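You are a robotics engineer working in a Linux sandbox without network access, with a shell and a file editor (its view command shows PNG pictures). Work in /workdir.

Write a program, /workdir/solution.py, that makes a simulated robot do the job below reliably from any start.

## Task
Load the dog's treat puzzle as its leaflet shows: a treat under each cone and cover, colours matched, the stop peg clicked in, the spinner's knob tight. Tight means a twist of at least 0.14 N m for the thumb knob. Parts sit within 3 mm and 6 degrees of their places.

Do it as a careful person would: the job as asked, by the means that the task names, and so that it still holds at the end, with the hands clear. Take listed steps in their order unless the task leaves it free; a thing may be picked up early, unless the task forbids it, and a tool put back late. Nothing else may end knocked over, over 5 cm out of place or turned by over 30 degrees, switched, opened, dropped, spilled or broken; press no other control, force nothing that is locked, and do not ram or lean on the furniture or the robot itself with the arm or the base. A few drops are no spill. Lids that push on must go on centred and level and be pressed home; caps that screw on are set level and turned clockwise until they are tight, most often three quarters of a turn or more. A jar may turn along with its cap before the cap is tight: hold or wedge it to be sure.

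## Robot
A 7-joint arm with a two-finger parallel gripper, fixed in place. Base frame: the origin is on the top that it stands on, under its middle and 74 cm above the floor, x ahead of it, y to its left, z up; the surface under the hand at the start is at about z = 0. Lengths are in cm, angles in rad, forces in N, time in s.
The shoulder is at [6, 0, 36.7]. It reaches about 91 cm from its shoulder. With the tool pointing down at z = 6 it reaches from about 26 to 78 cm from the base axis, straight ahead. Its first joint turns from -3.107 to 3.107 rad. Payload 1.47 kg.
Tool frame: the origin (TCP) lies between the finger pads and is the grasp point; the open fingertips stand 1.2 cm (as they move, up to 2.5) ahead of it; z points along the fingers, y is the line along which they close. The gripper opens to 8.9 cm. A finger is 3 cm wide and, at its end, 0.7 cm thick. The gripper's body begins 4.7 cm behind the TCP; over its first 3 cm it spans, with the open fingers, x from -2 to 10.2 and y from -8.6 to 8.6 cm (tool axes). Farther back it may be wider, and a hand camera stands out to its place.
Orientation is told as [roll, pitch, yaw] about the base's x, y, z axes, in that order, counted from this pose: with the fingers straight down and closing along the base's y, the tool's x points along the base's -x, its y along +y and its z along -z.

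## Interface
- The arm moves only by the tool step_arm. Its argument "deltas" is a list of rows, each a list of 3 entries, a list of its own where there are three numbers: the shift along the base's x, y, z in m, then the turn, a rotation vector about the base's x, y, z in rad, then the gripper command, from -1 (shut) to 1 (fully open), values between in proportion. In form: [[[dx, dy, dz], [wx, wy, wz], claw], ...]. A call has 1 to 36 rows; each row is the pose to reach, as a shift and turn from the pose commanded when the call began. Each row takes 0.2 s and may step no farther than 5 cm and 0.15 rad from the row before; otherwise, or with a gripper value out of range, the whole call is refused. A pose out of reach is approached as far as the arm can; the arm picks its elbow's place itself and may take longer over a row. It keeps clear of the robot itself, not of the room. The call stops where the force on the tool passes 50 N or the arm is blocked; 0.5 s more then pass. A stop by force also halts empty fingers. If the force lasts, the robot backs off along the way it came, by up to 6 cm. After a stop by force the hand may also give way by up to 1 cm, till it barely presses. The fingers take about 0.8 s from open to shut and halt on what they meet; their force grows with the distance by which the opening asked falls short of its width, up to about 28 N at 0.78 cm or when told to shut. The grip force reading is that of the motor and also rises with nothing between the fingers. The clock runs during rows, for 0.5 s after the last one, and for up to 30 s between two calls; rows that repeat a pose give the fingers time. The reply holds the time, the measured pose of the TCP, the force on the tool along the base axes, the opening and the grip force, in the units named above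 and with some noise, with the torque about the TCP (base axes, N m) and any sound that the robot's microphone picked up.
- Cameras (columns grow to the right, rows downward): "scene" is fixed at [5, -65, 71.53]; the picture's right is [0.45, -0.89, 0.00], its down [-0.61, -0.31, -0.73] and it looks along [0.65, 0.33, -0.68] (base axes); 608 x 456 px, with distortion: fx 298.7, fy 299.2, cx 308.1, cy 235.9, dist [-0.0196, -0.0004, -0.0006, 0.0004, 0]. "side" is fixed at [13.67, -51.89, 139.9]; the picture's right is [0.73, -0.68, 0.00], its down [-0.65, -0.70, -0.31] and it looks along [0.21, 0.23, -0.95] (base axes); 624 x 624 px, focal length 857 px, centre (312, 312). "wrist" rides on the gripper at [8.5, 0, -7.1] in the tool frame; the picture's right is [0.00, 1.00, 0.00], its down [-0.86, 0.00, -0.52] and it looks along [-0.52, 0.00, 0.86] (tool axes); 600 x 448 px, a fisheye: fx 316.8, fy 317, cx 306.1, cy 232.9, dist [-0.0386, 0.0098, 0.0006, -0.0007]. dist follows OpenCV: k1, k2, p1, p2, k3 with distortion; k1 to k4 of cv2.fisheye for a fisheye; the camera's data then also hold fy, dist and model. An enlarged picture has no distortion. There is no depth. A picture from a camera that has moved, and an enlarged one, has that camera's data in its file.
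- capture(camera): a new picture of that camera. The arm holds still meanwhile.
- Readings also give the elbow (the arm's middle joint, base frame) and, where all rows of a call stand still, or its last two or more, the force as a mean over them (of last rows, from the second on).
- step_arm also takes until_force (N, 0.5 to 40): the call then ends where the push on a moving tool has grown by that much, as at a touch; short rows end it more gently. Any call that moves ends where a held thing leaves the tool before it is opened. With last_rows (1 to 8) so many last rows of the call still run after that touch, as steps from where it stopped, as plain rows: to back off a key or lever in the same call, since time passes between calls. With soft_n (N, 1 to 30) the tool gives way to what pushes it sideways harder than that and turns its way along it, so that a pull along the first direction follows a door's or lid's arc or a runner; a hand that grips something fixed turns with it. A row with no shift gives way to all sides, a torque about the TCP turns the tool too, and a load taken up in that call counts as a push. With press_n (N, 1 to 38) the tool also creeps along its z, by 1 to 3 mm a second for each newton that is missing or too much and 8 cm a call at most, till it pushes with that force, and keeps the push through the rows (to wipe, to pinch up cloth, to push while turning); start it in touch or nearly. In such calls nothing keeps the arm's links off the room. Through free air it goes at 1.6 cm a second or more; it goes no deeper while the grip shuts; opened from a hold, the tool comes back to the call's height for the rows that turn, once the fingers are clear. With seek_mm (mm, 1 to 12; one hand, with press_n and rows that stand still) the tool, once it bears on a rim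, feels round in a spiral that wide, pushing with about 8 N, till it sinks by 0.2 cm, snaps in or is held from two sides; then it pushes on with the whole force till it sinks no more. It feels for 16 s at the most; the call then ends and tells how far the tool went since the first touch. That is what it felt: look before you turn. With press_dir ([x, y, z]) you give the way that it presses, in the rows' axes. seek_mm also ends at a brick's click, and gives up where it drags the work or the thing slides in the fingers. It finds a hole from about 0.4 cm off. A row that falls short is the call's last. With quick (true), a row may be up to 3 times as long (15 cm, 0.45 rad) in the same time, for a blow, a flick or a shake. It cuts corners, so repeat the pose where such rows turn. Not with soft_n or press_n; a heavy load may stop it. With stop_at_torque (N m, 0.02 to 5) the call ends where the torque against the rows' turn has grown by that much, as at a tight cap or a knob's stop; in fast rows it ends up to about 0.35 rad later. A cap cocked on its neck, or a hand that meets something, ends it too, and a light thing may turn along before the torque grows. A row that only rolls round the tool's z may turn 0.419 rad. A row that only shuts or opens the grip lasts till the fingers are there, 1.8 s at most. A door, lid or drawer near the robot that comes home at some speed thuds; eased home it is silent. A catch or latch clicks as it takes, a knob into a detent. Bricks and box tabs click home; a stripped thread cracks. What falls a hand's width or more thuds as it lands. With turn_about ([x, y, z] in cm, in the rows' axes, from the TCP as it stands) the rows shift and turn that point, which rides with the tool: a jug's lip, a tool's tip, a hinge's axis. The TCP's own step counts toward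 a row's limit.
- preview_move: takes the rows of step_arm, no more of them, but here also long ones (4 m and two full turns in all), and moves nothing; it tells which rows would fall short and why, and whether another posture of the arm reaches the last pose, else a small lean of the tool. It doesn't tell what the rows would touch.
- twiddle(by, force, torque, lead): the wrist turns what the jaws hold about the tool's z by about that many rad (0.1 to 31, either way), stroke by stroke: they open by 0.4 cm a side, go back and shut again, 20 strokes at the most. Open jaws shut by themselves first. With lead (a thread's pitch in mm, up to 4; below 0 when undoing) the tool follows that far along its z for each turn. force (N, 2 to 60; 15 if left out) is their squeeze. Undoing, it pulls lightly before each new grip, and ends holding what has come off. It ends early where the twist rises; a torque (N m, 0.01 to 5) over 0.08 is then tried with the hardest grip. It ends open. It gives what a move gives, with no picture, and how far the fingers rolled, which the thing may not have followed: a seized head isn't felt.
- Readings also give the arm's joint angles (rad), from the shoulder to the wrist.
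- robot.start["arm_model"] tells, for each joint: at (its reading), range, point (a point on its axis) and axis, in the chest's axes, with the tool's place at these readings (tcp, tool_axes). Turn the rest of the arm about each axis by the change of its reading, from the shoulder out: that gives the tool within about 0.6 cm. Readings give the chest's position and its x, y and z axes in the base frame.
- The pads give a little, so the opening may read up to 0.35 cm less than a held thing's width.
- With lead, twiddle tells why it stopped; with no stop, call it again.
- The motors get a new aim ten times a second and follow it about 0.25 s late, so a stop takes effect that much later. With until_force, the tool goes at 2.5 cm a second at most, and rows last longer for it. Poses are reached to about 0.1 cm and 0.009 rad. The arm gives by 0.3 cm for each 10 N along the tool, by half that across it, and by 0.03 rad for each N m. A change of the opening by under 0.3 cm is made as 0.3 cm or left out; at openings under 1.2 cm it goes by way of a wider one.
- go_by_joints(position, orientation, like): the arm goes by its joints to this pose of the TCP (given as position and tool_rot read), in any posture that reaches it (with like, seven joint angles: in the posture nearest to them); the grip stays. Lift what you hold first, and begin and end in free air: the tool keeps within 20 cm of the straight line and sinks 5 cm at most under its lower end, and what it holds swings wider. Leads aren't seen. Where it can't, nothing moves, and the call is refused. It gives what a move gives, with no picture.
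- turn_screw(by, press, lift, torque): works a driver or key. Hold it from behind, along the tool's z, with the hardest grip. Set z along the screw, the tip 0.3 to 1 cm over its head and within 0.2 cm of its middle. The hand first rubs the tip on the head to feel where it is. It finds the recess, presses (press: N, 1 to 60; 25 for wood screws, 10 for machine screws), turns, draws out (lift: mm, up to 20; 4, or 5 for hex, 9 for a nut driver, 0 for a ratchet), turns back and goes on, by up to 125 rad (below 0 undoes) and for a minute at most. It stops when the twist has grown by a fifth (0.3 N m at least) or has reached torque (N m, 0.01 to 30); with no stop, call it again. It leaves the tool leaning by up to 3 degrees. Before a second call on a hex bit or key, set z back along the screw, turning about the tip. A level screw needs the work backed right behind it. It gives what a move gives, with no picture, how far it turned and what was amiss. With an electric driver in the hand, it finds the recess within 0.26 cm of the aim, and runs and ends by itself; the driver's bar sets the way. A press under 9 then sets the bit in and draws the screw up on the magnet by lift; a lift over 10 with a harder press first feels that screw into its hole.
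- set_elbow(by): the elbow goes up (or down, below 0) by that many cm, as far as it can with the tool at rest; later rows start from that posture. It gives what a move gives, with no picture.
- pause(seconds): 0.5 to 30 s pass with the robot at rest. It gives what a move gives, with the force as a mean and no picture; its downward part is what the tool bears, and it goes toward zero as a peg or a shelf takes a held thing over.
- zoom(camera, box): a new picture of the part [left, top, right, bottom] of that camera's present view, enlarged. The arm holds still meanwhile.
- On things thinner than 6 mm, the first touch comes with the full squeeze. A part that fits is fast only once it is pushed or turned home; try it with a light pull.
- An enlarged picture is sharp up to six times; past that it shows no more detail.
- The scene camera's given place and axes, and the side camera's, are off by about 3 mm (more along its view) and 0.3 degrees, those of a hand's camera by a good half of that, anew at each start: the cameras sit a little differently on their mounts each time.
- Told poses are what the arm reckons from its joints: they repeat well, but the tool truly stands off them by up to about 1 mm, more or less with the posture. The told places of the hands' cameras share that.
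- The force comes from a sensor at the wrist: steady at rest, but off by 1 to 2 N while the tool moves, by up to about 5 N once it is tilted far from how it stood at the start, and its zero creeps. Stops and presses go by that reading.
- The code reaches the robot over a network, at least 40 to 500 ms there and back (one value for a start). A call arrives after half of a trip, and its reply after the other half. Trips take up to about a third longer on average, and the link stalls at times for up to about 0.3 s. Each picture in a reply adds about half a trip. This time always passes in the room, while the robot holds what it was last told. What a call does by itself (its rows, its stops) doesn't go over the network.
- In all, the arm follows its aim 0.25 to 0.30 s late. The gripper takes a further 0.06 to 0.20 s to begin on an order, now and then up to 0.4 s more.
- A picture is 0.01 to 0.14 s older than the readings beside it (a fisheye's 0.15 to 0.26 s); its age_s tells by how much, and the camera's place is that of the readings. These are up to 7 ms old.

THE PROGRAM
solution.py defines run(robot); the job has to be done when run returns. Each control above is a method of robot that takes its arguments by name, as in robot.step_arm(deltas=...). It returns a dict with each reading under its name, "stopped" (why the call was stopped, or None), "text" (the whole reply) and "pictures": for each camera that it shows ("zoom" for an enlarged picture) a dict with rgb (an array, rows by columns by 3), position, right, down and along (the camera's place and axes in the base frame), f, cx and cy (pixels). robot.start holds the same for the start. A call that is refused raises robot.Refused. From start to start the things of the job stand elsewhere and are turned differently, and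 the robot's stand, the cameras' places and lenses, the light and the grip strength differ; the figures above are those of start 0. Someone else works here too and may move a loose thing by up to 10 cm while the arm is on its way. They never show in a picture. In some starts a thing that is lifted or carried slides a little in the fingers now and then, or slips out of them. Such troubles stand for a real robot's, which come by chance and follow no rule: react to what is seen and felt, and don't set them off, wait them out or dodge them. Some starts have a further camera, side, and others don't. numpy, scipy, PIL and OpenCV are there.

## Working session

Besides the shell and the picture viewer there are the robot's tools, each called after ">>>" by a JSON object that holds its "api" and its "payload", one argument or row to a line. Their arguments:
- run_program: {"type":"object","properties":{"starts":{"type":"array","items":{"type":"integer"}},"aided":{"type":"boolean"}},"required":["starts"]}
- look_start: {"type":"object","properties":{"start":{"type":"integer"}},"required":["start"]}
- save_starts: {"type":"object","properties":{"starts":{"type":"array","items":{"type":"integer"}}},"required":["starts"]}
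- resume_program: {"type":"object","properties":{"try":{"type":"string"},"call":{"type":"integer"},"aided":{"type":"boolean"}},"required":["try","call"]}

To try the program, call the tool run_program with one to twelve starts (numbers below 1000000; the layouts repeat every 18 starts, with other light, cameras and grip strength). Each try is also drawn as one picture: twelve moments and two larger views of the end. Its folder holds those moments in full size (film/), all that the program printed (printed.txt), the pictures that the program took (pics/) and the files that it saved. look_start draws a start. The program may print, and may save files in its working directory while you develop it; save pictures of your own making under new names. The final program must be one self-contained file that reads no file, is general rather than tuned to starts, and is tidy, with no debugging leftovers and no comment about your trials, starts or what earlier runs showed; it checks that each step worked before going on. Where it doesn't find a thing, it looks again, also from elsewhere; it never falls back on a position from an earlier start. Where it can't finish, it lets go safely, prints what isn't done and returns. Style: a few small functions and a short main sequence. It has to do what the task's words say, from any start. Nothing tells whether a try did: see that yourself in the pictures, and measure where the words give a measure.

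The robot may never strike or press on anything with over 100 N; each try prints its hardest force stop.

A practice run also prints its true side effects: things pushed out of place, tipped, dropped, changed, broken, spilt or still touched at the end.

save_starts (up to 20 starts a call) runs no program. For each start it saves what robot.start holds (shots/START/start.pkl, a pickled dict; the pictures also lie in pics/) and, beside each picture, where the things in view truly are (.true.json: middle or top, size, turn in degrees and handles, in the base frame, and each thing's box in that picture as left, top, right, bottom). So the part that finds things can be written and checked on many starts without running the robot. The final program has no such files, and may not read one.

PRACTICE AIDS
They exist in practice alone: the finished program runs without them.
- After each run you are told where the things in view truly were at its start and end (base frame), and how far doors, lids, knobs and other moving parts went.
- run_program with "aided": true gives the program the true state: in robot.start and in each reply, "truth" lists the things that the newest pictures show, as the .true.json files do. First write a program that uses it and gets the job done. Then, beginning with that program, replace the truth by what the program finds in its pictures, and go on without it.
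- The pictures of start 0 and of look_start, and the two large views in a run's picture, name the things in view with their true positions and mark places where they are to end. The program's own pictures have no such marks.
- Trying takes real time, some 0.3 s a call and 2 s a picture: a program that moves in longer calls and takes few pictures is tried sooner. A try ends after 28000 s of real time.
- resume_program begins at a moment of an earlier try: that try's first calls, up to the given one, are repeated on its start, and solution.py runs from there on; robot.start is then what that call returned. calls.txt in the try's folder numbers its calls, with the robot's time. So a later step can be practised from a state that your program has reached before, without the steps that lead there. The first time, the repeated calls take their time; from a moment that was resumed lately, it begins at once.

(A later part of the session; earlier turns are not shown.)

```bash
cd /workdir; cat src/3_motion.py src/4_plan.py
```

```text
# ---------------------------------------------------------------- the arm

def tool_pose(point, heading, lean):
    """The tool pointing down with its camera towards `heading`, leaning so that the camera's side rises."""
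    return frame(*point, heading, -lean, np.pi)


def posture(pose):
    """A tool pose as the arm sees it: bearing, radius, height, the camera's heading from outward, pitch, roll."""
    x, y = pose[:2, 3] - SHOULDER[:2]
    roll, pitch, heading = Rotation.from_matrix(pose[:3, :3]).as_euler("xyz")
    bearing = np.arctan2(y, x)
    return np.array([bearing, np.hypot(x, y), pose[2, 3], wrap(heading - bearing), pitch, wrap(roll - np.pi)])


def pose_at(posture):
    bearing, radius, height, heading, pitch, roll = posture
    return frame(SHOULDER[0] + radius * np.cos(bearing), SHOULDER[1] + radius * np.sin(bearing), height,
                 heading + bearing, pitch, roll + np.pi)


def wrist_of(poses):
    """Where the arm's sixth joint stands for these tool poses."""
    axis = poses[..., :3, 2]
    flange = poses[..., :3, 3] - 24.7 * axis
    inward = (SHOULDER - flange) * [1, 1, 0]
    return flange + 7.6 * unit(inward - axis * (inward * axis).sum(-1, keepdims=True))


def offset(start, pose):
    """The shift and the rotation vector from one pose to another, in the base's axes."""
    return pose[:3, 3] - start[:3, 3], Rotation.from_matrix(pose[:3, :3] @ start[:3, :3].T).as_rotvec()


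def sweep(postures):
    """Poses a row apart on the way through these postures."""
    poses = []
    for start, end in zip(postures, postures[1:]):
        change = end - start
        length = np.linalg.norm(change[:3] * [max(start[1], end[1]), 1, 1])
        turn = np.linalg.norm([change[0] + change[3], change[4], change[5]])
        rows = int(np.ceil(max(length / 3, turn / 0.12)))
        poses += [pose_at(start + change * (k + 1) / rows) for k in range(rows)]
    return poses


class Hand:
    """The robot's tool, with its latest readings."""

    def __init__(self, robot):
        self.robot = robot
        self.claw = 1.0
        self.mount = np.eye(4)
        self.heard = ""
        self.unloaded = np.zeros(3)  # the force that is read with nothing touching
        self.read(robot.start)

    def read(self, reply):
        self.reply = reply
        self.heard += str(reply.get("heard", ""))
        self.pose = frame(*reply["position"], *reply["tool_rot"][::-1]) @ np.diag([-1.0, 1, -1, 1])
        self.gap = reply["finger_gap"]
        self.posture = posture(self.pose)
        joints = reply["joint angles"]
        self.posture[3] = wrap(self.posture[3] + joints[4] + joints[6]) - joints[4] - joints[6]
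        self.flipped = abs(joints[4]) > 1.5
        return reply

    def rows(self, poses):
        offsets = (offset(self.pose, pose) for pose in poses)
        return [[(shift / 100).tolist(), turn.tolist(), self.claw] for shift, turn in offsets]

    def follow(self, poses, **options):
        """Go through these poses; tells whether that ran to its end."""
        size = 36 if np.linalg.norm(offset(self.pose, poses[min(len(poses) - 1, 20)])[1]) < 1.2 else 22
        if self.read(self.robot.step_arm(deltas=self.rows(poses[:size]), **options))["stopped"]:
            return False
        return len(poses) <= size or (self.at(poses[size - 1], 1.0) and self.follow(poses[size:], **options))

    def at(self, pose, slack):
        shift, turn = offset(self.pose, pose)
        return np.linalg.norm(shift) < slack and np.linalg.norm(turn) < slack / 10

    def straight(self, goal, step=1.5, **options):
        """Go in a straight line; tells whether the tool got there."""
        shift, turn = offset(self.pose, goal)
        rows = int(max(np.linalg.norm(shift) / step, np.linalg.norm(turn) / 0.1)) + 1
        turned = [twist([0, 0, 0, *turn * k / rows])[:3, :3] @ self.pose[:3, :3] for k in range(1, rows + 1)]
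        poses = [shifted(self.pose, shift * k / rows) for k in range(1, rows + 1)]
        for pose, axes in zip(poses, turned):
            pose[:3, :3] = axes
        return self.follow(poses + [goal], **options) and self.at(goal, 0.4)

    def push(self, force):
        """Take a step towards pushing straight down with this force, and with none sideways."""
        shift = (self.reply["contact_force"] - self.unloaded - [0, 0, force]) * [0.03, 0.03, 0.05]
        self.follow([shifted(self.pose, np.clip(shift, -0.4, 0.4) * k / 3) for k in (1, 2, 3, 3, 3)])

    def ease_off(self):
        """Take back the push, step by step."""
        for _ in range(12):
            force = self.reply["contact_force"][2] - self.unloaded[2]
            if force > 4:
                self.push(max(force - 8, 1))

    def unflip(self):
        """Turn the wrist back to the side on which the arm reaches farthest. The tool swings about meanwhile."""
        self.read(self.robot.go_by_joints(position=self.reply["position"], orientation=self.reply["tool_rot"],
                                          like=[float(self.posture[0]), -0.5, 0, 2.6, 0, 0.5, 0]))

    def set_gap(self, gap):
        self.claw = float(np.clip(2 * gap / FULL_GAP - 1, -1, 1))
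        self.follow([self.pose])

    def look(self):
        return self.view(self.robot.capture(camera="wrist"))

    def view(self, reply):
        view = View(reply["pictures"]["wrist"])
        view.pose = view.told @ self.mount
        return view.without(hand_bodies(self.pose, self.gap))


# ---------------------------------------------------------------- planning

LEANS = np.radians([0, 8, -8, 15, -15, 22, -22, 30, -30, 37, 44, 50, 56])
OPEN, LET_GO = 1.5, 0.8  # how much wider than a part the fingers stand to come to it, and to leave it
APPROACH, LIFT = 7.0, 3.5
RESTS = [(11.5, -4.5), (9.5, -1.0), (3.0, 1.0), (12.5, 8.0)]  # flat places on the board


def hand_balls(gap):
    """The hand as balls in the tool frame: centres, and radii that hold a safety margin."""
    boxes = zip(finger_boxes(gap) + PALM_BOXES + [CAMERA_BOX], [0, 0.1, 0.4, 0.6] * 2 + [0.8] * 4)
    balls = [(point, margin) for box, margin in boxes for point in box_points(box, 0.75 + 1.5 * margin)]
    return np.array([point for point, _ in balls]), np.array([margin for _, margin in balls])


def grip_on(kind, heading, lean):
    """The tool's pose on a part, in the part's frame. A leaning hand holds with its fingers' lower corners."""
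    aside = min(0.9, 1.5 * abs(lean))
    corner = kind.grip_height - min(0.35, 1.4 * abs(lean))
    height = corner + (1.5 - aside) * np.sin(abs(lean)) + 0.6 * np.cos(lean)
    return tool_pose((0, 0, height), heading, lean) @ frame(np.sign(lean) * aside, 0, 0.6 - tip_reach(kind.width))


def backed(poses, distance):
    """Tool poses drawn back from a grip, between straight up and along the fingers."""
    poses = np.array(poses)
    poses[..., :3, 3] += distance * unit([0, 0, 1] - poses[..., :3, 2])
    return poses


class Scene:
    """What is known to stand on the table."""

    def __init__(self):
        self.board = self.leaflet = None
        self.loose = []
        self.fitted = []  # things in their places, with poses in the board's frame
        self.homes = []  # points of the table on which parts stood at first

    def things(self):
        return self.loose + [Thing(thing.kind, self.board @ thing.pose) for thing in self.fitted]

    def lacks(self, kind):
        return sum(thing.kind is kind for thing in self.loose + self.fitted) < kind.count

    def add(self, new):
        """Take note of a loose thing, unless a better sighting speaks against it."""
        twins = [thing for thing in self.loose + self.fitted if thing.kind is new.kind and new.kind.count == 1]
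        rivals = twins + [thing for thing in self.loose if apart(thing.pose, new.pose) < 2.2]
        if all(thing.quality <= new.quality and thing not in self.fitted for thing in rivals):
            self.loose = [thing for thing in self.loose if thing not in rivals] + [new]

    def obstacles(self):
        """Poses with their solids, and a margin to keep from them."""
        found = [(np.eye(4), STAND, 0.5)]
        if self.leaflet is not None:
            found += [(self.leaflet @ EASEL_SLOPE, [EASEL_SOLID], 0.3), (self.leaflet, [WALL], 0)]
        elif self.board is not None:
            found.append((self.board, BACKYARD, 0))
        if self.board is not None:
            found.append((self.board, BOARD_SOLIDS, 0))
        return found + [(thing.pose, thing.kind.solids, 0.2) for thing in self.things()]

    def clearances(self, centres, radii, skip=None):
        """For each set of balls, its distances from the table and from every obstacle, as far as they are small."""
        found = [(centres[..., 2] - radii).min(1)]
        for pose, solids, margin in self.obstacles():
            if skip is None or pose is not skip.pose:
                local = apply(inv(pose), centres)
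                corners, border = np.vstack([solid.points for solid in solids]), radii[:, None] + 4
                near = np.all((local > corners.min(0) - border) & (local < corners.max(0) + border), -1)
                distances = np.full(near.shape, np.inf)
                distances[near] = np.min([solid.distance(local[near]) for solid in solids], axis=0)
                found.append((distances - radii).min(1) - margin)
        return np.array(found)

    def room(self, poses, gap, skip=None, load=None):
        """The clearances of the hand, its load and the wrist at these tool poses."""
        points, radii = hand_balls(gap)
        if load:
            points = np.vstack([points, apply(load.pose, load.kind.points[::3])])
            radii = np.pad(radii, (0, len(points) - len(radii)))
        wrist = wrist_of(poses)
        forearm = unit(unit(SHOULDER - wrist) + [0, 0, 0.7])
        arm = np.stack([poses[:, :3, 3] - 23 * poses[:, :3, 2], wrist, wrist + 9 * forearm], 1)
        centres = np.concatenate([apply(poses, points), arm], 1)
        return self.clearances(centres, np.append(radii, [6.0, 6.5, 5.5]), skip)

    def costs(self, poses, gap, skip=None, least=0.1):
        """How awkward each tool pose is; infinite where it is out of reach or nearer than `least` to something."""
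        poses = np.array(poses)
        stretch = np.linalg.norm(wrist_of(poses) - SHOULDER, axis=1)
        heading = abs(np.array([posture(pose)[3] for pose in poses]))
        costs = (0.3 * heading + 2 * np.maximum(heading - 1.8, 0)
                 + 0.3 * np.maximum(stretch - 60, 0) + 0.3 * np.maximum(20 - stretch, 0))
        reached = (stretch > 16) & (stretch < np.where(heading > 2.1, 50, 63.3)) & (heading < 2.9)
        costs[~reached] = np.inf
        if reached.any():
            room = self.room(poses[reached], gap, skip)
            costs[reached] += np.where(room.min(0) < least, np.inf, (np.maximum(1.3 - room[1:], 0) ** 2).sum(0))
        return costs

    def pick_costs(self, tools, thing):
        """The cost of coming to a thing with each of these tool poses."""
        stages = [(APPROACH, OPEN), (LIFT, OPEN), (0, OPEN), (0, 0)]
        return sum(self.costs(backed(tools, back), thing.kind.width + slack, thing) for back, slack in stages) / 2.5

    def place_costs(self, places, grip, thing):
        """The cost of letting go of a thing at each of these poses, with the tool at `grip` on it."""
        drops = places[:, 2, 3] - places[:, 2, 3].min()
        return self.costs(places @ grip, thing.kind.width + LET_GO, thing) + 1.5 * drops

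    def grasp(self, thing, places, steepest=np.inf, headings=None):
        """The best tool pose on a standing thing from which it can be brought to one of these poses, or None."""
        kind, best, least = thing.kind, None, np.inf
        for lean in LEANS[abs(LEANS) <= steepest]:
            for heading in headings or kind.twists:
                grip, cost = grip_on(kind, heading, lean), 6 * abs(lean) + abs(np.sin(2 * heading))
                if cost < least:
                    tools = thing.pose @ kind.turns @ grip
                    picks = cost + self.pick_costs(tools, thing)
                    cost = picks.min() + (self.place_costs(places, grip, thing).min() if picks.min() < least else 0)
                    if cost < least:
                        best, least = tools[picks.argmin()], cost
        return best

    def any_grasp(self, thing):
        """A tool pose on a thing, however it lies, from which it can be put down nearest to upright, or None."""
        kind = thing.kind
        leans = np.radians(np.arange(-180, 180, 7.5))
        holds = [(0, 0.9), (0, 0.5), (0.7, 0.6), (-0.7, 0.6)]  # how far the tips stand aside and beyond the part's axis
        grips = np.array([[tool_pose((0, 0, kind.grip_height + 0.5), heading, lean) @ frame(aside, 0, depth - tip_reach(kind.width))
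                           for heading in kind.twists for aside, depth in holds] for lean in leans])
        tools = thing.pose @ kind.turns[:, None, None] @ grips
        slope, downward = abs(tools[..., 2, 1]), -tools[..., 2, 2]
        unturned = np.maximum(np.maximum(leans - 1.1, -leans - 0.4), 0)[:, None]
        costs = 8 * unturned + 2 * np.arccos(np.clip(downward, -1, 1)) + 5 * slope + 0.1 * (np.arange(grips.shape[1]) % 4)
        usable = (slope < slope.min() + 0.15) & (downward > 0.5)
        tools, costs = tools[usable], costs[usable]
        for batch in np.array_split(costs.argsort(), len(costs) // 200 + 1):
            totals = costs[batch] + self.pick_costs(tools[batch], thing)
            if totals.min() < np.inf:
                return tools[batch[totals.argmin()]]
        return None

    def rest(self, load):
        """A tool pose at which to put the load down on a free and handy place, as near to upright as may be."""
        spots = np.vstack([apply(self.board, [[*spot, BOARD_TOP] for spot in RESTS]), *self.homes])
        upright = np.arctan2(load.pose[0, 2], -load.pose[2, 2])
        gap = load.kind.width + LET_GO
        tools, costs = [], []
        for lean in np.unique(np.clip(upright, -np.arange(0.1, 1.4, 0.12), np.arange(0.1, 1.4, 0.12))):
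            tool = tool_pose((0, 0, 0), 0, lean)
            part, fingers = Thing(load.kind, tool @ load.pose), apply(tool, hand_balls(gap)[0])
            lowest = min(np.vstack(part.bodies())[:, 2].min(), fingers[:, 2].min() - 0.25)
            tool = shifted(tool, -np.append(part.middle()[:2], lowest))
            for spot in spots:
                bearing, radius = posture(frame(*spot))[:2]
                for heading in np.arange(-1.8, 1.9, 0.6):
                    tools.append(frame(*spot, bearing + heading) @ tool)
                    costs.append(10 * tilt_of(part.pose) * (1 + spot[2] / 10) + max(0, 28 - radius, radius - 64))
        tools = np.array(tools)
        points = apply(tools @ load.pose, load.kind.points[::3])
        points[..., 2] = BOARD_TOP + 0.8
        free = self.clearances(points, np.zeros(points.shape[1]))[1:].min(0)
        costs = np.where(free > 0.7, costs + np.maximum(3 - free, 0) + self.costs(tools, gap), np.inf)
        if costs.min() == np.inf:
            raise Trouble(f"there is no place to put the {load.kind.name} down")
        return tools[costs.argmin()]

    def viewpoint(self, point, distance, gap, heading, best_lean):
        """A tool pose that shows this point from that far or farther, the camera's heading from outward near this one."""
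        bearing = np.arctan2(point[1], point[0] - SHOULDER[0])
        turns, leans = np.array(list(product(np.linspace(-2.4, 2.4, 13), np.radians([-10, 0, 15, 30, 45, 60])))).T
        tools = [tool_pose((0, 0, 0), bearing + turn, lean) for turn, lean in zip(turns, leans)]
        for far in (distance, distance + 10, distance + 20):
            poses = [shifted(tool, point - apply(tool @ CAMERA, [0, 0, far])[0]) for tool in tools]
            costs = 3 * abs(leans - best_lean) + 2 * abs(turns - heading) + self.costs(poses, gap, least=2.0)
            if costs.min() < np.inf:
                return poses[costs.argmin()]
        return pose_at([np.clip(bearing, -1.5, 1.5), 42, 33, 0, -0.5, 0])

    def route(self, start, goal, gap, load=None):
        """Poses from a posture to a tool pose: the lowest way that is roomy, or else the roomiest."""
        end, roomiest = posture(goal), None
        wanted = min(1.5, self.room(np.array([pose_at(start), goal]), gap, load=load).min() - 0.1)
        most = min(0.2, wanted - 0.3)
        for height, radii in product((0, 7, 8.5, 10, 11.5, 13, 15, 18, 24, 31, 38), ((0, 100), (28, 64), (38, 55), (50, 55))):
            ends = np.array([start, start, start, end, end, end])
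            ends[1:5, 2] = np.maximum(ends[1:5, 2], height)
            ends[2:4, 1] = np.clip(ends[2:4, 1], *radii)
            poses = np.array(sweep(ends) + [goal] * 2)
            stretch = np.linalg.norm(wrist_of(poses) - SHOULDER, axis=1)
            if 14 < stretch.min() and stretch.max() < 64.2:
                room = self.room(poses, gap, load=load).min()
                if room > wanted:
                    return list(poses)
                if room > most + 0.1:
                    roomiest, most = poses, room
        if roomiest is None:
            raise Trouble("there is no free way for the arm")
        return list(roomiest)
```

```bash
cd /workdir; cat src/5_job.py
```

```text
# ---------------------------------------------------------------- looking about

SEARCH = [(26, 0), (-26, 0), (0, 0), (24, -18), (-24, -18), (0, -22), (42, 0), (-42, 0), (28, 18), (-28, 18)]  # board frame


class Scout:
    """The hand, what it holds and what its camera has told of the table."""

    def __init__(self, robot):
        self.robot, self.hand, self.scene = robot, Hand(robot), Scene()
        self.load = None  # the held thing, with its pose in the tool frame
        self.lost = {}  # where a kind of part went missing

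    def grips(self, kind):
        return kind.width - kind.squeeze + 0.08 < self.hand.gap < kind.width + 0.5 and self.hand.reply["grasp_force"] > 1.5

    def feel_load(self):
        if self.load and not self.grips(self.load.kind):
            kind, self.load = self.load.kind, None
            self.lost[kind] = self.hand.pose[:3, 3]
            raise Trouble(f"the {kind.name} slipped out of the fingers")

    def travel(self, goal):
        hand, scene = self.hand, self.scene
        for attempt in range(3):
            if attempt == 2 or hand.flipped and (attempt or not self.load):
                bearing = 0 if scene.board is None else posture(scene.board)[0]
                hand.follow(scene.route(hand.posture, pose_at([bearing, 42, 35, 0, -0.5, 0]), hand.gap, self.load))
                self.feel_load()
                hand.unflip()
            hand.follow(scene.route(hand.posture, goal, hand.gap, self.load))
            self.feel_load()
            if hand.at(goal, 0.6):
                return
        raise Trouble("the arm did not get to its goal")

    def look_at(self, point, distance, heading=0.0, lean=0.45):
        self.travel(self.scene.viewpoint(point, distance, self.hand.gap, heading, lean))
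        return self.hand.look()

    def on_board(self, spots):
        return list(apply(self.scene.board, [[*spot, BOARD_TOP] for spot in spots]))

    def find_the_board(self, views, bearings):
        """Find the board in these pictures, or else from high up at these bearings."""
        while views or bearings:
            if not views:
                self.travel(pose_at([bearings.pop(0), 42, 33, 0, -0.5, 0]))
                views = [self.hand.look()]
            board = find_board(views.pop(0))
            if board is not None:
                self.scene.board = board
                return
        raise Trouble("the board was not found")

    def survey(self):
        """Find the board, the leaflet and the parts, and how the camera sits on the hand."""
        hand, scene, start = self.hand, self.scene, self.robot.start
        views = [View(start["pictures"]["scene"]), hand.view(start)]
        hand.straight(raised(hand.pose, max(0, 33 - hand.pose[2, 3])))
        self.find_the_board(views, [hand.posture[0], 0, -0.6, 0.6])
        views = [self.look_at(point, 40) for point in self.on_board([(0, 3), (27, 0), (-27, 0)])]
        scene.board = fit(views, BOARD_MODEL, scene.board, ON_TABLE, (1.5, 0.8, 0.4)).pose
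        scene.leaflet = find_leaflet(views, scene.board).pose
        close = [self.look_at(self.on_board([(0, 0)])[0], 24, heading, 0) for heading in (-1.6, 0, 1.6)]
        hand.mount, scene.board = calibrate(close, scene.board)
        for view in views:
            view.pose = view.told @ hand.mount
            self.notice(view)
        for heading, point in product((-1.2, 1.2), self.on_board(SEARCH[:2])):
            if any(scene.lacks(kind) for kind in KINDS):
                self.notice(self.look_at(point, 32, heading, 0.15))
        scene.homes = [thing.pose[:3, 3] for thing in scene.loose]

    def notice(self, view):
        """Bring the list of things that stand on the table up to date with a picture."""
        scene = self.scene
        fixed = [apply(scene.board, solid.points) for solid in BOARD_SOLIDS] + [STAND[0].points, apply(scene.leaflet, EASEL)]
        fixed += [body for thing in scene.things() if thing.pose[2, 3] > 0.5 for body in thing.bodies()]
        covered = view.hidden | view.paint(fixed, 0.2)

        def plain(kind, pose):
            pixels = view.project(apply(pose, kind.points))
            return np.mean(view.lookup(covered, pixels, True)) < 0.2 and view.scale(pose[:3, 3]) > 5.5

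        scene.loose = [thing for thing in scene.loose
                       if not plain(thing.kind, thing.pose) or has_colour(view, thing.kind, thing.pose)]
        for kind in KINDS:
            for found in detect(view, kind, covered):
                x, y, _ = apply(inv(scene.board), found.pose[:3, 3])[0]
                if abs(x) < 58 and abs(y) < 40 and plain(kind, found.pose):
                    scene.add(Thing(kind, found.pose, (0.15 - found.error) * min(view.scale(found.pose[:3, 3]), 8)))

    def inspect(self, kind, point):
        """Look from three sides for a part near this point, however it lies."""
        hand, scene, point = self.hand, self.scene, np.append(point[:2], 2.0)
        self.travel(raised(hand.pose, 1))
        hand.set_gap(FULL_GAP)
        known = [body for thing in scene.things() if thing.kind is kind for body in thing.bodies()]
        views = [self.look_at(point, 26, heading, 0.15) for heading in (-1.2, 1.2, 0)]
        for view in views:
            self.notice(view)
        known += [body for thing in scene.things() if thing.kind is not kind for body in thing.bodies()]
        pose = find_anyhow([view.without([*known, apply(scene.leaflet, EASEL)], 0.2) for view in views], kind, point)
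        if pose is not None:
            scene.add(Thing(kind, pose, SURE))

    def locate(self, kind):
        """The loose parts of this kind, the best seen first; looks for one that went missing, or if none is known."""
        points = self.on_board(SEARCH)
        if kind in self.lost:
            last_seen = self.lost.pop(kind)
            self.inspect(kind, last_seen)
            points.sort(key=lambda point: np.linalg.norm(point - last_seen))
        while not (things := [thing for thing in self.scene.loose if thing.kind is kind]):
            if not points:
                raise Trouble(f"no {kind.name} was found")
            self.inspect(kind, points.pop(0))
        return sorted(things, key=lambda thing: -thing.quality)

    def miss(self, thing):
        self.scene.loose = [other for other in self.scene.loose if other is not thing]
        self.lost[thing.kind] = thing.middle()

    def measure(self, view, thing):
        """The pose of a thing in a close view, or None if it isn't about where it should be."""
        kind, eye, board = thing.kind, view.pose[:3, 3], self.scene.board
        nearer = [body for other in self.scene.things() if apart(other.pose, thing.pose) > 1 for body in other.bodies()
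                  if np.linalg.norm(other.middle() - eye) < np.linalg.norm(thing.middle() - eye)]
        on_table = SLAB.distance(apply(inv(board), thing.pose[:3, 3]) * [1, 1, 0])[0] > 0.5
        view = view.without(nearer + [apply(board, solid.points) for solid in RAILS + [SLAB] * int(on_table)])
        sunk = 0 if on_table or tilt_of(thing.pose) > UPRIGHT else max(0, BOARD_TOP - thing.pose[2, 3])
        turns = (0, np.pi / 2) if kind in COVERS and thing.quality < SURE else (0,)
        found = min((fit_part([view], kind, thing.pose @ frame(yaw=turn), sunk) for turn in turns), key=lambda found: found.error)
        return found.pose if found.shows(kind) and has_colour(view, kind, found.pose) else None

    def check_board(self, view, part):
        """Place the board anew by a close view that also shows this part; finds it again if it has been moved."""
        view = view.without([body for thing in [*self.scene.things(), part] for body in thing.bodies()])
        found = fit([view], BOARD_MODEL, self.scene.board, (0.3, 0.3, 0.03, 0, 0, 0.015), (0.8, 0.4, 0.2, 0.12))
        if found.share > 0.5 and found.hits > 30:
            self.scene.board = frame(*found.pose[:2, 3], 0, yaw_of(found.pose))
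            return True
        self.find_the_board([], [posture(self.scene.board)[0] + turn for turn in (0, 0.4, -0.4)])
        return False

    def check_load(self, view):
        """Take note if the load has slid down or turned in the fingers."""
        part = self.hand.pose @ self.load.pose
        level = frame(*part[:3, 3])
        model = {self.load.kind.colour: Thing(self.load.kind, inv(level) @ part).bodies()}
        found = fit([view], model, level, (0.01, 0.01, 0.15, 0, 0, 0.03), (0.6, 0.3, 0.15, 0.1))
        shift, turn = offset(level, found.pose)
        if found.share > 0.6 and (shift[2] < -0.3 or abs(turn[2]) > 0.03 and self.load.kind.symmetry == 2):
            self.load.pose = inv(self.hand.pose) @ found.pose @ inv(level) @ part


# ---------------------------------------------------------------- handling

class Worker(Scout):
    def reach_for(self, thing, grasp):
        """Put the open fingers round a thing; tells whether that worked, and else backs off."""
        if grasp is None:
            self.miss(thing)
            raise Trouble(f"there is no way to grip the {thing.kind.name}")
        hand, planned, grip = self.hand, thing.pose, inv(thing.pose) @ grasp
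        hand.set_gap(thing.kind.width + OPEN)
        self.travel(backed(grasp, APPROACH))
        seen = self.measure(hand.look(), thing)
        if seen is None:
            self.miss(thing)
            return False
        thing.pose, thing.quality = seen, SURE
        if apart(planned, seen) > 1.2 or np.linalg.norm(offset(planned, seen)[1]) > 0.3:
            return False
        grasp = seen @ grip
        hand.straight(backed(grasp, 4.5))
        if hand.straight(grasp, 0.5, until_force=4):
            return True
        hand.straight(backed(grasp, APPROACH))
        self.miss(thing)
        return False

    def grip(self, thing, grasp):
        """Close the fingers on a thing; tells whether they hold it, and else backs off."""
        hand, kind, planned = self.hand, thing.kind, thing.pose
        if not self.reach_for(thing, grasp):
            return False
        hand.set_gap(kind.width - kind.squeeze)
        if not self.grips(kind):
            hand.set_gap(kind.width + OPEN)
            hand.straight(backed(hand.pose, APPROACH))
            self.miss(thing)
            return False
        self.load = Thing(kind, inv(grasp) @ planned)  # the fingers centre it between them
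        self.load.pose[[0, 2], 3] = (inv(hand.pose) @ thing.pose)[[0, 2], 3]
        self.scene.loose.remove(thing)
        return True

    def pick(self, thing, grasp):
        if self.grip(thing, grasp):
            self.hand.straight(raised(self.hand.pose, LIFT) if thing.pose[2, 3] > 1.4 else backed(self.hand.pose, LIFT))
            self.feel_load()
        return self.load is not None

    def bring(self, places, hover):
        """Hold the load over the handiest of these poses on the board, lined up by eye; gives the tool's pose for it."""
        hand, scene = self.hand, self.scene
        for _ in range(4):
            costs = scene.place_costs(scene.board @ places, inv(self.load.pose), self.load)
            if costs.min() == np.inf:
                return None
            place = places[costs.argmin()]
            self.travel(raised(scene.board @ place @ inv(self.load.pose), hover))
            view = hand.look()
            self.check_load(view)
            self.check_board(view, Thing(self.load.kind, hand.pose @ self.load.pose))
            tool = scene.board @ place @ inv(self.load.pose)
            if hand.at(raised(tool, hover), 0.6):
                return tool
        raise Trouble(f"the {self.load.kind.name} could not be lined up")

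    def fetch(self, kind, poses, hover=2.5, steepest=np.inf):
        """Take a part and hold it over one of these poses. One that has fallen over, or that can't be gripped as it
        must be, is first stood on a handier place."""
        scene = self.scene
        places = (np.array(poses)[:, None] @ kind.turns).reshape(-1, 4, 4)
        for _ in range(8):
            if self.load:
                self.put_aside()
            things = self.locate(kind)
            grasps = ((thing, scene.grasp(thing, scene.board @ places, steepest)) for thing in things if tilt_of(thing.pose) < UPRIGHT)
            thing, grasp = next(((thing, grasp) for thing, grasp in grasps if grasp is not None), (things[0], None))
            if grasp is None:
                self.pick(thing, scene.any_grasp(thing))
            elif self.pick(thing, grasp) and (tool := self.bring(places, hover)) is not None:
                return tool
        raise Trouble(f"the {kind.name} could not be picked up")

    def started(self, goal, reach=(0.7, 0.7)):
        """The loose part that already stands at this goal, within that reach along the board's x and y, or None."""
        for thing in self.locate(goal.kind):
            spot = apply(inv(self.scene.board @ goal.pose), thing.pose[:3, 3])[0]
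            if tilt_of(thing.pose) < UPRIGHT and np.all(abs(spot[:2]) < reach):
                return thing
        return None

    def insert(self, goal, hover, rim, steepest=np.inf):
        """Hold a part in its hole or on its post; it is felt in if it bears higher than `rim` over its seat.
        Gives the tool's pose for the seated part."""
        scene = self.scene
        if thing := self.started(goal):
            if not self.grip(thing, scene.grasp(thing, thing.pose[None], steepest)):
                raise Trouble(f"the {goal.kind.name} could not be gripped again")
            seats = scene.board @ goal.pose @ goal.kind.turns
            tool = min(seats, key=lambda seat: abs(wrap(yaw_of(seat) - yaw_of(thing.pose)))) @ inv(self.load.pose)
        else:
            tool = self.fetch(goal.kind, [goal.pose], hover, steepest)
        if self.lower(tool, hover - 1.2) > rim:
            self.hand.follow([self.hand.pose] * 8, press_n=8, press_dir=[0, 0, -1], seek_mm=3)
            self.feel_load()
        return tool

    def lower(self, tool, start=1.2, end=-0.3):
        """Bring the tool down until it touches; gives its height over that pose."""
        hand = self.hand
        hand.straight(raised(tool, min(start, hand.pose[2, 3] - tool[2, 3])), 1.0)
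        self.feel_load()
        hand.unloaded = np.array(hand.reply["contact_force"])
        hand.straight(raised(tool, end), 0.15, until_force=3)
        self.feel_load()
        return hand.pose[2, 3] - tool[2, 3]

    def let_go(self):
        """Open the fingers and lift them clear; gives the thing as it was left."""
        hand, kind = self.hand, self.load.kind
        thing = Thing(kind, hand.pose @ self.load.pose, SURE)
        hand.set_gap(kind.width + LET_GO)
        self.load = None
        hand.straight(raised(hand.pose, 5))
        return thing

    def set_down(self, tool):
        """Put the load on a flat place."""
        self.lower(tool, end=-0.5)
        thing = self.let_go()
        poses = upright_poses(thing.kind, thing.pose)
        if poses and tilt_of(thing.pose) < UPRIGHT:
            thing.pose = poses[0]
            self.scene.loose.append(thing)
        else:
            self.miss(thing)
        return thing

    def put_aside(self):
        tool = self.scene.rest(self.load)
        self.travel(raised(tool, 2.5))
        self.set_down(tool)

    def free_the_hand(self):
        """Put down what the hand still holds; let it go where it is if it is stuck there."""
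        if self.load:
            lifted = self.hand.straight(raised(self.hand.pose, LIFT), 0.3, until_force=4)
            if not self.grips(self.load.kind) or not lifted:
                self.miss(self.let_go())
            else:
                self.put_aside()

    def confirm(self, goal, slack):
        """See that a part sits within this distance of its goal."""
        view = self.hand.look()
        if not self.check_board(view, Thing(goal.kind, self.scene.board @ goal.pose)):
            view = self.look_at(apply(self.scene.board, goal.middle())[0], 20, lean=0)
        thing = Thing(goal.kind, self.scene.board @ goal.pose, SURE)
        seen = self.measure(view, thing)
        if seen is None:
            self.miss(thing)
        elif apart(seen, thing.pose) > slack or abs(wrap(yaw_of(seen) - yaw_of(thing.pose))) > 0.06:
            self.scene.add(Thing(goal.kind, seen, SURE))
        else:
            return self.scene.fitted.append(goal)
        raise Trouble(f"the {goal.kind.name} is not in its place")


# ---------------------------------------------------------------- the steps

def drop_treat(worker, goal):
    """Let a treat go as deep in its well as the fingers allow."""
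    if fallen_in := worker.started(goal):
        worker.scene.loose.remove(fallen_in)
        worker.look_at(fallen_in.middle(), 20, lean=0)
    else:
        worker.lower(worker.fetch(TREAT, [raised(goal.pose, drop) for drop in (1.6, 2.0, 2.5, 3.1, 3.8)], 3.0), end=0)
        worker.let_go()
    worker.confirm(goal, 0.9)


def slide_cover(worker, goal):
    """Lay a cover before the channel's mouth and push it in, loose between the fingers so that the rails guide it."""
    hand, scene, kind = worker.hand, worker.scene, goal.kind
    thing = (worker.started(goal, (MOUTH[0] - 1.5 - goal.pose[0, 3], 0.5))
             or worker.set_down(worker.fetch(kind, [frame(*MOUTH, BOARD_TOP)])))
    slots = scene.board @ goal.pose @ kind.turns
    if not worker.reach_for(thing, scene.grasp(thing, slots, headings=[np.pi / 2])):
        raise Trouble(f"the {kind.name} could not be reached")
    hand.set_gap(kind.width + 0.5)
    slot = min(slots, key=lambda slot: abs(wrap(yaw_of(slot) - yaw_of(thing.pose))))
    play = unit(slot[:3, 3] - thing.pose[:3, 3]) * (hand.gap - 2.05) / 2
    hand.straight(shifted(slot @ inv(thing.pose) @ hand.pose, play), 0.5, until_force=3)
    hand.set_gap(kind.width + 1.3)
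    hand.straight(raised(hand.pose, 5))
    scene.loose.remove(thing)
    worker.confirm(goal, 0.2)


def click_peg(worker, goal):
    """Feel the peg into its hole and press it harder and harder until it snaps in."""
    hand = worker.hand
    hand.heard = ""
    seat = worker.insert(goal, 3.2, 0.3)[2, 3]
    for force in range(6, 49, 3):
        if "snap" not in hand.heard and hand.pose[2, 3] > seat - 0.3:
            hand.push(force)
    clicked = "snap" in hand.heard or hand.pose[2, 3] < seat + 0.15
    hand.ease_off()
    worker.feel_load()
    if not clicked:
        raise Trouble("the stop peg did not click in")
    worker.let_go()
    worker.confirm(goal, 0.5)


def seat(worker, goal):
    """Stand a cone in its ring, or the spinner on its post."""
    tool = worker.insert(goal, 4.5 if goal.kind is BONE else 2.8, 0.4)
    if worker.hand.pose[2, 3] > tool[2, 3] + 0.7:
        raise Trouble(f"the {goal.kind.name} did not go down to its seat")
    worker.let_go()
    worker.confirm(goal, 0.4)


def screw_knob(worker, goal):
    """Set the knob on the thread and turn it until the twist asked for is reached."""
    hand = worker.hand
    tool = worker.insert(goal, 3.2, 0.9, steepest=0)
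    for _ in range(5):
        stop = hand.read(worker.robot.twiddle(by=31, lead=1.25, torque=0.18))["stopped"]
        if stop:
            break
    tight = "torque asked for" in str(stop) and hand.pose[2, 3] < tool[2, 3] + 0.7
    thing = worker.let_go()
    if not tight:
        worker.miss(thing)
        raise Trouble("the thumb knob did not get tight")
    worker.confirm(goal, 0.4)


STEPS = [(drop_treat, Thing(TREAT, frame(*well, WELL_FLOOR))) for well in [*SLOTS.values(), *RINGS.values()]]
STEPS += [(slide_cover, Thing(kind, frame(*SLOTS[kind.colour], BOARD_TOP))) for kind in COVERS]
STEPS += [(click_peg, Thing(PEG, frame(*PEG_HOLE, PEG_FLOOR)))]
STEPS += [(seat, Thing(kind, frame(*RINGS[kind.colour], BOARD_TOP))) for kind in CONES]
STEPS += [(seat, Thing(BONE, frame(*POST, BOARD_TOP))), (screw_knob, Thing(KNOB, frame(*POST, POST_SHOULDER)))]


def carry_out(worker, action, goal):
    for attempts_left in reversed(range(6)):
        try:
            worker.free_the_hand()
            return action(worker, goal)
        except (Trouble, worker.robot.Refused) as trouble:
            if not attempts_left:
                raise
            print(f"Trying again: {trouble}.")


def run(robot):
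    worker, steps = Worker(robot), list(STEPS)
    try:
        worker.survey()
        while steps:
            carry_out(worker, *steps[0])
            steps.pop(0)
    except (Trouble, robot.Refused) as trouble:
        print(f"Stopped: {trouble}. Not in place: {', '.join(goal.kind.name for _, goal in steps)}.")
        with suppress(Trouble, robot.Refused):
            worker.free_the_hand()
    worker.hand.straight(raised(worker.hand.pose, 8))
```

```bash
cd /workdir; cat src/dbg.py src/x_res.py src/x_t.py; cat tools/vw.py tools/sm.sh tools/lg.sh tools/t_any.py /tmp/c1.py; ls tools runs | head -120
```

```text
# ================================================================ development only
import functools, pickle, time, traceback
np.set_printoptions(precision=2, suppress=True, linewidth=200)
NAME={'treat':'liver treat','cover':'sliding cover','peg':'stop peg','cone':'wooden cone','spinner':'bone spinner','knob':'thumb knob'}
DBG=dict(n=0,calls=-1,W=None,T=None,log=open('log.txt','w'))
def log(*a): print(f"[{DBG['calls']}]",*a,file=DBG['log'],flush=True)
_print=print
def print(*a,**k):
    if 'file' not in k: _print(f"[{DBG['calls']}] !!!",*a,file=DBG['log'],flush=True)
    _print(*a,**k)
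def _truth(name,pose):
    T=[t for t in (DBG['T'] or []) if t['name']==name]
    return min(T,key=lambda t:np.hypot(*(pose[:2,3]-t['centre'][:2])),default=None)
def _vs(kind,pose):
    t=_truth(NAME[kind.name.split()[-1]],pose)
    if t is None: return ''
    c=apply(pose,[0,0,kind.height/2])[0]
    return f" err {c-t['centre']}"+(f" yaw {np.degrees(wrap(yaw_of(pose)-np.radians(t['yaw']),np.pi)):.1f}" if kind.symmetry==2 else '')+(f" TILT {t['tilt']}" if t['tilt']>1 else '')
def _board(pose):
    t=_truth('puzzle board',pose)
    return '' if t is None else f" err {pose[:2,3]-t['centre'][:2]} {np.degrees(wrap(yaw_of(pose)-np.radians(t['yaw']))):.1f}"
def _wrap(cls,name,after):
    if not hasattr(cls,name): return
    f=getattr(cls,name)
    @functools.wraps(f)
    def g(self,*a,**k):
        pre=self.load.pose.copy() if getattr(self,'load',None) else None
        DBG['fits']=[]
        try: r=f(self,*a,**k)
        except Trouble as e:
            if not getattr(e,'seen',0): log(f"{name} TROUBLE {e} {_fits()}")
            e.seen=1; raise
        m=after(self,r,a,pre)
        if m: log(f"{name}: {m}")
        return r
    setattr(cls,name,g)
_fit=fit
def fit(*a,**k):
    r=_fit(*a,**k); DBG.setdefault('fits',[]).append(r); return r
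def _fits(): return ''.join(f'(n{r.hits} s{r.share:.2f} e{r.error:.3f})' for r in DBG.get('fits',[])[-3:])
_read=Hand.read
def _r(self,reply):
    DBG['calls']+=1
    extra=[l.split(';')[0] for l in reply['text'].split('\n') if l.split(':')[0] not in ('time','position','tool_rot','contact_force','moment','finger_gap','grasp_force','joint angles','elbow','chest position','chest axes','mean force','stops so far',"joints allow a turn about the tool's z of") and not l.startswith('stops so far') and not reply.get('pictures')]
    if extra: log("  >",' | '.join(extra).replace('the force on the tool changed by as much as was asked','touch')[:300],'F',reply['contact_force'],'M',reply['moment'],'gap',reply['finger_gap'])
    return _read(self,reply)
Hand.read=_r
_view=Hand.view
def _v(self,reply):
    if reply is not self.robot.start: DBG['calls']+=1
    DBG['T']=reply.get('truth'); return _view(self,reply)
Hand.view=_v
_look=Hand.look
def _l(self):
    v=_look(self); W=DBG['W']; s=W.scene
    pickle.dump(dict(picture={k:x for k,x in v.picture.items()},tool=self.pose,gap=self.gap,mount=self.mount,truth=DBG['T'],board=s.board,leaflet=s.leaflet,
        loose=[(KINDS.index(t.kind),t.pose) for t in s.loose],fitted=[(KINDS.index(t.kind),t.pose) for t in s.fitted],load=W.load and (KINDS.index(W.load.kind),W.load.pose)),open(f"v{DBG['calls']:03d}.pkl",'wb'))
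    return v
Hand.look=_l
_init=Worker.__init__
def _i(self,robot): DBG['W']=self; _init(self,robot)
Worker.__init__=_i
def _d(a,b):
    return f"{b[:3,3]-a[:3,3]} {np.degrees(Rotation.from_matrix(b[:3,:3]@a[:3,:3].T).as_rotvec())}"
def _result(s,goal):
    t=_truth(NAME[goal.kind.name.split()[-1]],s.scene.board@goal.pose); b=_truth('puzzle board',s.scene.board)
    if t is None or b is None: return f'{goal.kind.name} no truth'
    B=frame(*b['centre'][:2],0,np.radians(b['yaw'])); d=apply(inv(B),t['centre'])[0]-goal.pose[:3,3]-[0,0,goal.kind.height/2]
    yaw=wrap(t['yaw']-b['yaw'],180)*(goal.kind.symmetry==2)
    return f"RESULT {goal.kind.name} {d} yaw {yaw:.0f} tilt {t['tilt']} t={s.hand.reply['time']}"+(' BAD' if np.linalg.norm(d)>.3 or abs(yaw)>4 or t['tilt']>4 else '')
_wrap(Worker,'survey',lambda s,r,a,p:f"mount {_d(np.eye(4),s.hand.mount)} board{_board(s.scene.board)} leaflet {s.scene.leaflet[:2,3]} {np.degrees(yaw_of(s.scene.leaflet)):.0f}\n"+'\n'.join(f"    {t.kind.name} {t.pose[:2,3]} {t.quality:.1f}{_vs(t.kind,t.pose)}" for t in s.scene.loose))
_wrap(Worker,'measure',lambda s,r,a,p:f"{a[1].kind.name} {'MISSING' if r is None else ''} {_fits()}{_vs(a[1].kind,a[1].pose if r is None else r)}")
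_wrap(Worker,'check_board',lambda s,r,a,p:f"{r} {_fits()}{_board(s.scene.board)}")
_wrap(Worker,'check_load',lambda s,r,a,p:f"{_fits()} {'' if np.allclose(p,s.load.pose) else 'MOVED '+_d(p,s.load.pose)}{_vs(s.load.kind,s.hand.pose@s.load.pose)}")
_wrap(Worker,'grip',lambda s,r,a,p:f"{a[0].kind.name} {r} gap {s.hand.gap} f {s.hand.reply['grasp_force']} r{posture(a[1])[1]:.0f} psi {posture(a[1])[3]:.1f} lean {-np.degrees(posture(a[1])[4]):.0f} t={s.hand.reply['time']}")
_wrap(Worker,'lower',lambda s,r,a,p:f"{r:.2f} (tool z {a[0][2,3]:.1f})")
_wrap(Worker,'confirm',lambda s,r,a,p:_fits()+_result(s,a[0]))
_wrap(Worker,'inspect',lambda s,r,a,p:f"{a[0].name} at {a[1][:2]} {_fits()} known "+' ; '.join(f"{t.middle()} q{t.quality:.1f} tilt {np.degrees(tilt_of(t.pose)):.0f}{_vs(t.kind,t.pose)}" for t in s.scene.loose if t.kind is a[0])+f" truth {[(t['centre'],t['tilt']) for t in DBG['T'] or [] if t['name']==NAME[a[0].name.split()[-1]] and np.hypot(*(a[1][:2]-t['centre'][:2]))<15]}")
_wrap(Worker,'put_aside',lambda s,r,a,p:f'ASIDE {s.hand.posture}')
_wrap(Hand,'push',lambda s,r,a,p:f"{a[0]:.0f} z {s.pose[2,3]:.2f} F {s.reply['contact_force']}")
_wrap(Worker,'travel',lambda s,r,a,p:s.hand.flipped and f"FLIPPED {s.hand.posture} q {np.array(s.hand.reply['joint angles'])}")
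_wrap(Hand,'unflip',lambda s,r,a,p:f"q {np.array(s.reply['joint angles'])}")
_run=run
def run(robot):
    t=time.process_time()
    try: _run(robot)
    except Exception: print(traceback.format_exc())
    log(f'cpu {time.process_time()-t:.0f}')

def restore(robot,path,claw=None):
    d=pickle.load(open(path,'rb')); w=Worker(robot); s=w.scene; w.hand.mount=d['mount']; s.board=d['board']; s.leaflet=d['leaflet']
    s.loose=[Thing(KINDS[k],p,5) for k,p in d['loose']]; s.fitted=[Thing(KINDS[k],p) for k,p in d['fitted']]
    if d['load']: w.load=Thing(KINDS[d['load'][0]],d['load'][1]); k=w.load.kind; w.hand.claw=2*(k.width-k.squeeze)/FULL_GAP-1
    else: w.hand.claw=2*w.hand.gap/FULL_GAP-1
    return w

def run(robot):
    w=restore(robot,'/workdir/runs/019_start3/v151.pkl'); h=w.hand; p0=h.pose; s=w.scene; G=Thing(PEG,frame(*PEG_HOLE,PEG_FLOOR))
    def st(n): print(n,offset(p0,h.pose)[0],np.degrees(offset(p0,h.pose)[1]),h.reply['contact_force'],h.reply['moment'],[l[:60] for l in h.reply['text'].split('\n') if l.split(':')[0] not in ('time','position','tool_rot','contact_force','moment','finger_gap','grasp_force','joint angles','elbow','chest position','chest axes','mean force',"joints allow a turn about the tool's z of")])
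    h.follow([h.pose]*8,press_n=8,press_dir=[0,0,-1],seek_mm=3); st('seek')
    zero=np.array(h.reply['contact_force'])
    for i in range(20):
        F=np.array(h.reply['contact_force'])-zero; d=np.array([*(0.03*F[:2]),-.2])
        h.follow([shifted(h.pose,d*k/3) for k in (1,2,3,3,3)]); st(i); h.look(); print(_result(w,G))
        if 'snap' in h.reply['text'] or h.reply['stopped'] or h.reply['contact_force'][2]>45: print(list(h.reply)); break
    h.look(); print(_result(w,G)); h.follow([h.pose]); h.straight(raised(h.pose,0.8)); st('eased'); w.let_go(); h.look(); print(_result(w,G))
"""vw.py run call[:half]...: crop round the grip, with the true outlines"""
import sys,pickle,glob; sys.path[:0]=['/workdir','/workdir/tools']
from main import *; from PIL import Image
NAME={'treat':'liver treat','cover':'sliding cover','peg':'stop peg','cone':'wooden cone','spinner':'bone spinner','knob':'thumb knob'}
def load(run,n):
    run,_,st=str(run).partition('.'); d=pickle.load(open(glob.glob(f'/workdir/runs/{int(run):03d}_start{st or "*"}/v{int(n):03d}.pkl')[0],'rb')); return d,view_of(d)
def view_of(d):
    v=View(d['picture']); v.pose=v.told@d['mount']; v.hidden|=v.paint(hand_bodies(d['tool'],d['gap']),.1); return v
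def tpose(t): return frame(*t['centre'][:2],t['foot_top_z'][0],np.radians(t['yaw']))
def draw(d,v,half=110,size=440,at=(306,265),extra=(),truth=True):
    k=size/2/half; x0,y0=at[0]-half,at[1]-half
    M=np.array([[k,0,-k*x0+(k-1)/2],[0,k,-k*y0+(k-1)/2]]); im=cv2.warpAffine((255*(v.picture['rgb']/255)**.75).astype(np.uint8),M,(size,size),flags=cv2.INTER_CUBIC)
    def dots(px,c):
        for p in px@M[:,:2].T+M[:,2]:
            if abs(p).max()<5000: cv2.circle(im,tuple(np.rint(p).astype(int)),0 if len(px)>300 else 1,c,-1)
    for c in cv2.findContours(v.hidden.astype(np.uint8),cv2.RETR_LIST,cv2.CHAIN_APPROX_NONE)[0]: dots(c[::3,0].astype(float),(0,200,255))
    items=list(extra)
    for t in (d['truth'] or []) if truth else []:
        for kd in KINDS:
            if NAME[kd.name.split()[-1]]==t['name']: items.append((kd.solids,tpose(t),(0,255,0))); break
    for solids,pose,c in items:
        if (pose[:3,3]-v.pose[:3,3])@v.pose[:3,2]>2: dots(v.project(apply(pose,outline(v,[s.points for s in solids],pose,.25)[0])),c)
    return im
def sheet(ims,cols=3,out='/tmp/m.png'):
    while len(ims)%cols: ims.append(ims[0]*0)
    Image.fromarray(np.vstack([np.hstack(ims[i:i+cols]) for i in range(0,len(ims),cols)])).save(out)
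if __name__=='__main__':
    ims=[]
    for a in sys.argv[2:]:
        n,_,h=a.partition(':'); d,v=load(*n.split('/')) if '/' in n else load(sys.argv[1],n); im=draw(d,v,int(h or 110),400,(306,265) if int(h or 110)<200 else (300,224)); cv2.putText(im,n,(5,20),0,.6,(255,255,0),2); ims.append(im)
    sheet(ims,min(3,len(ims)))
def scene_of(d):
    s=Scene(); s.board=d['board']; s.leaflet=d['leaflet']; s.loose=[Thing(KINDS[k],p) for k,p in d['loose']]; s.fitted=[Thing(KINDS[k],p) for k,p in d['fitted']]; return s
np.set_printoptions(precision=2,suppress=True,linewidth=170)
#!/bin/bash
# sm.sh RUN : unusual lines
for d in /workdir/runs/*$1*; do echo "== $(basename $d)"; grep -E "BAD|TROUBLE|!!!|MOVED|MISSING|False|heard|left the|FLIP|unflip|TILT|twist|limit|blocked|short" $d/log.txt | cut -c1-${W:-170} | head -${N:-25}; done
#!/bin/bash
# lg.sh RUN_startS [from [to]] : full log between calls
awk -v a=${2:-0} -v b=${3:-9999} '{ if (match($0,/^\[[0-9-]+\]/)) n=substr($0,2,RLENGTH-2)+0; if (n>=a && n<=b) print }' /workdir/runs/*$1/log.txt | grep -v "> stopped in row .*: touch" | cut -c1-200
"""t_any.py RUN.START kind n1 n2 n3 [x y]"""
import sys,time; sys.path[:0]=['/workdir','/workdir/tools']
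from vw import *
def test(r,name,ns,pt=None):
    k=[k for k in KINDS if name in k.name][0]; dv=[load(r,n) for n in ns]; s=scene_of(dv[-1][0])
    T=[t for t in dv[-1][0]['truth'] if t['name']==NAME[k.name.split()[-1]]]
    v=dv[-1][1]; pt=np.append(pt if pt is not None else v.onto(v.middle,2)[:2],2)
    known=[b for t in s.things() if t.kind is not k or (k is TREAT and t.pose[2,3]>.5) for b in t.bodies()]+[apply(s.leaflet,EASEL)]; t0=time.time()
    p=find_anyhow([v.without(known,.2) for d,v in dv],k,pt)
    print(r,name,None if p is None else (Thing(k,p).middle(),round(np.degrees(tilt_of(p)))),[(t['centre'],t['tilt']) for t in T if np.hypot(*(pt[:2]-t['centre'][:2]))<22],f'{time.time()-t0:.1f}s')
if __name__=='__main__': test(sys.argv[1],sys.argv[2],sys.argv[3:6])
import sys,glob,re,collections; sys.path[:0]=['/workdir','/workdir/tools']
from vw import *
def seen(s,v,goal):
    kind=goal.kind; pose=s.board@goal.pose; eye=v.pose[:3,3]
    floor=min(BOARD_TOP-goal.pose[2,3],kind.height-.2)
    bodies=[np.column_stack([x.points[:,:2],np.maximum(x.points[:,2],floor)]) for x in kind.solids if x.high>floor]
    others=[b for t in s.things() if np.linalg.norm(t.middle()-eye)<np.linalg.norm(Thing(kind,pose).middle()-eye) for b in t.bodies()]
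    solids=RAILS+([x[0] for x in RING_SOLIDS.values()] if kind not in CONES and kind is not TREAT else [])
    u=v.without(others+[apply(s.board,x.points) for x in solids]*(kind in COVERS or kind is TREAT))
    inside=u.paint([apply(pose,b) for b in bodies])&~u.hidden
    if kind in CONES: bodies.append(RING_SOLIDS[kind.colour][0].points-goal.pose[:3,3])
    f=fit([u],{kind.colour:bodies},pose,ON_TABLE if kind.symmetry==2 else ROUND_ON_TABLE,(.6,.3,.15))
    return f,(u.shade(kind.colour)[inside].mean() if inside.sum()>20 else -1),pose,u,bodies
R=collections.defaultdict(list); ims=[]
for r in sorted(glob.glob('/workdir/runs/019*')+glob.glob('/workdir/runs/025*')):
    for l in open(r+'/log.txt'):
        if 'RESULT' not in l: continue
        n=int(l[1:l.index(']')]); d=pickle.load(open(f'{r}/v{n:03d}.pkl','rb')); v=view_of(d); s=scene_of(d); k=len(s.fitted)
        if k>=len(STEPS): continue
        goal=STEPS[k][1]; W=Scout.__new__(Scout); W.scene=s; ok=W.check_board(v,[Thing(goal.kind,s.board@goal.pose)])
        f,sh,pose,u,bodies=seen(s,v,goal); dd=inv(pose)@f.pose
        tr=np.array(re.search(r'\[([^\]]*)\] yaw',l).group(1).split(),float)
        R[goal.kind.name.split()[-1]].append([f.error,f.hits,sh,np.linalg.norm(dd[:2,3]-tr[:2]),abs(np.degrees(yaw_of(dd))),ok,f'{r[14:]}/{n}'])
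        if k<4:
            f,sh,*_=seen(s,v,STEPS[k+1][1]); R['empty well'].append([f.error,f.hits,sh,0,0,ok,f'{r[14:]}/{n}'])
for k,x in R.items():
    a=np.array([y[:6] for y in x],float); print(k,len(a),'min',a.min(0),'med',np.median(a,0),'max',a.max(0),x[a[:,0].argmax()][6],x[a[:,2].argmin()][6])
print(np.sort([y[2] for y in R['treat']])[:8],np.sort([y[2] for y in R['empty well']])[-8:])
print('error hits shade dpos yaw board')
runs:
002_start0
003_start5
004_start0
005_start0
006_start0
007_start0
009_start0
010_start0
011_start0
012_start0
013_start0
014_start0
015_start0
016_start0
017_start0
018_start0
019_start1
019_start2
019_start3
019_start4
020_start3
021_start3
022_start3
023_start3
024_start3
025_start10
025_start5
025_start6
025_start7
025_start8
025_start9
026_start11
026_start12
026_start13
026_start14
026_start15
026_start16

tools:
cam.py
dims.py
last.sh
lay.py
leaflets.json
lg.sh
mont.py
sm.sh
t_any.py
t_col.py
t_fit.py
t_peg.py
t_plan.py
t_sv.py
t_treat.sh
t_vis.py
vw.py
why.py
```

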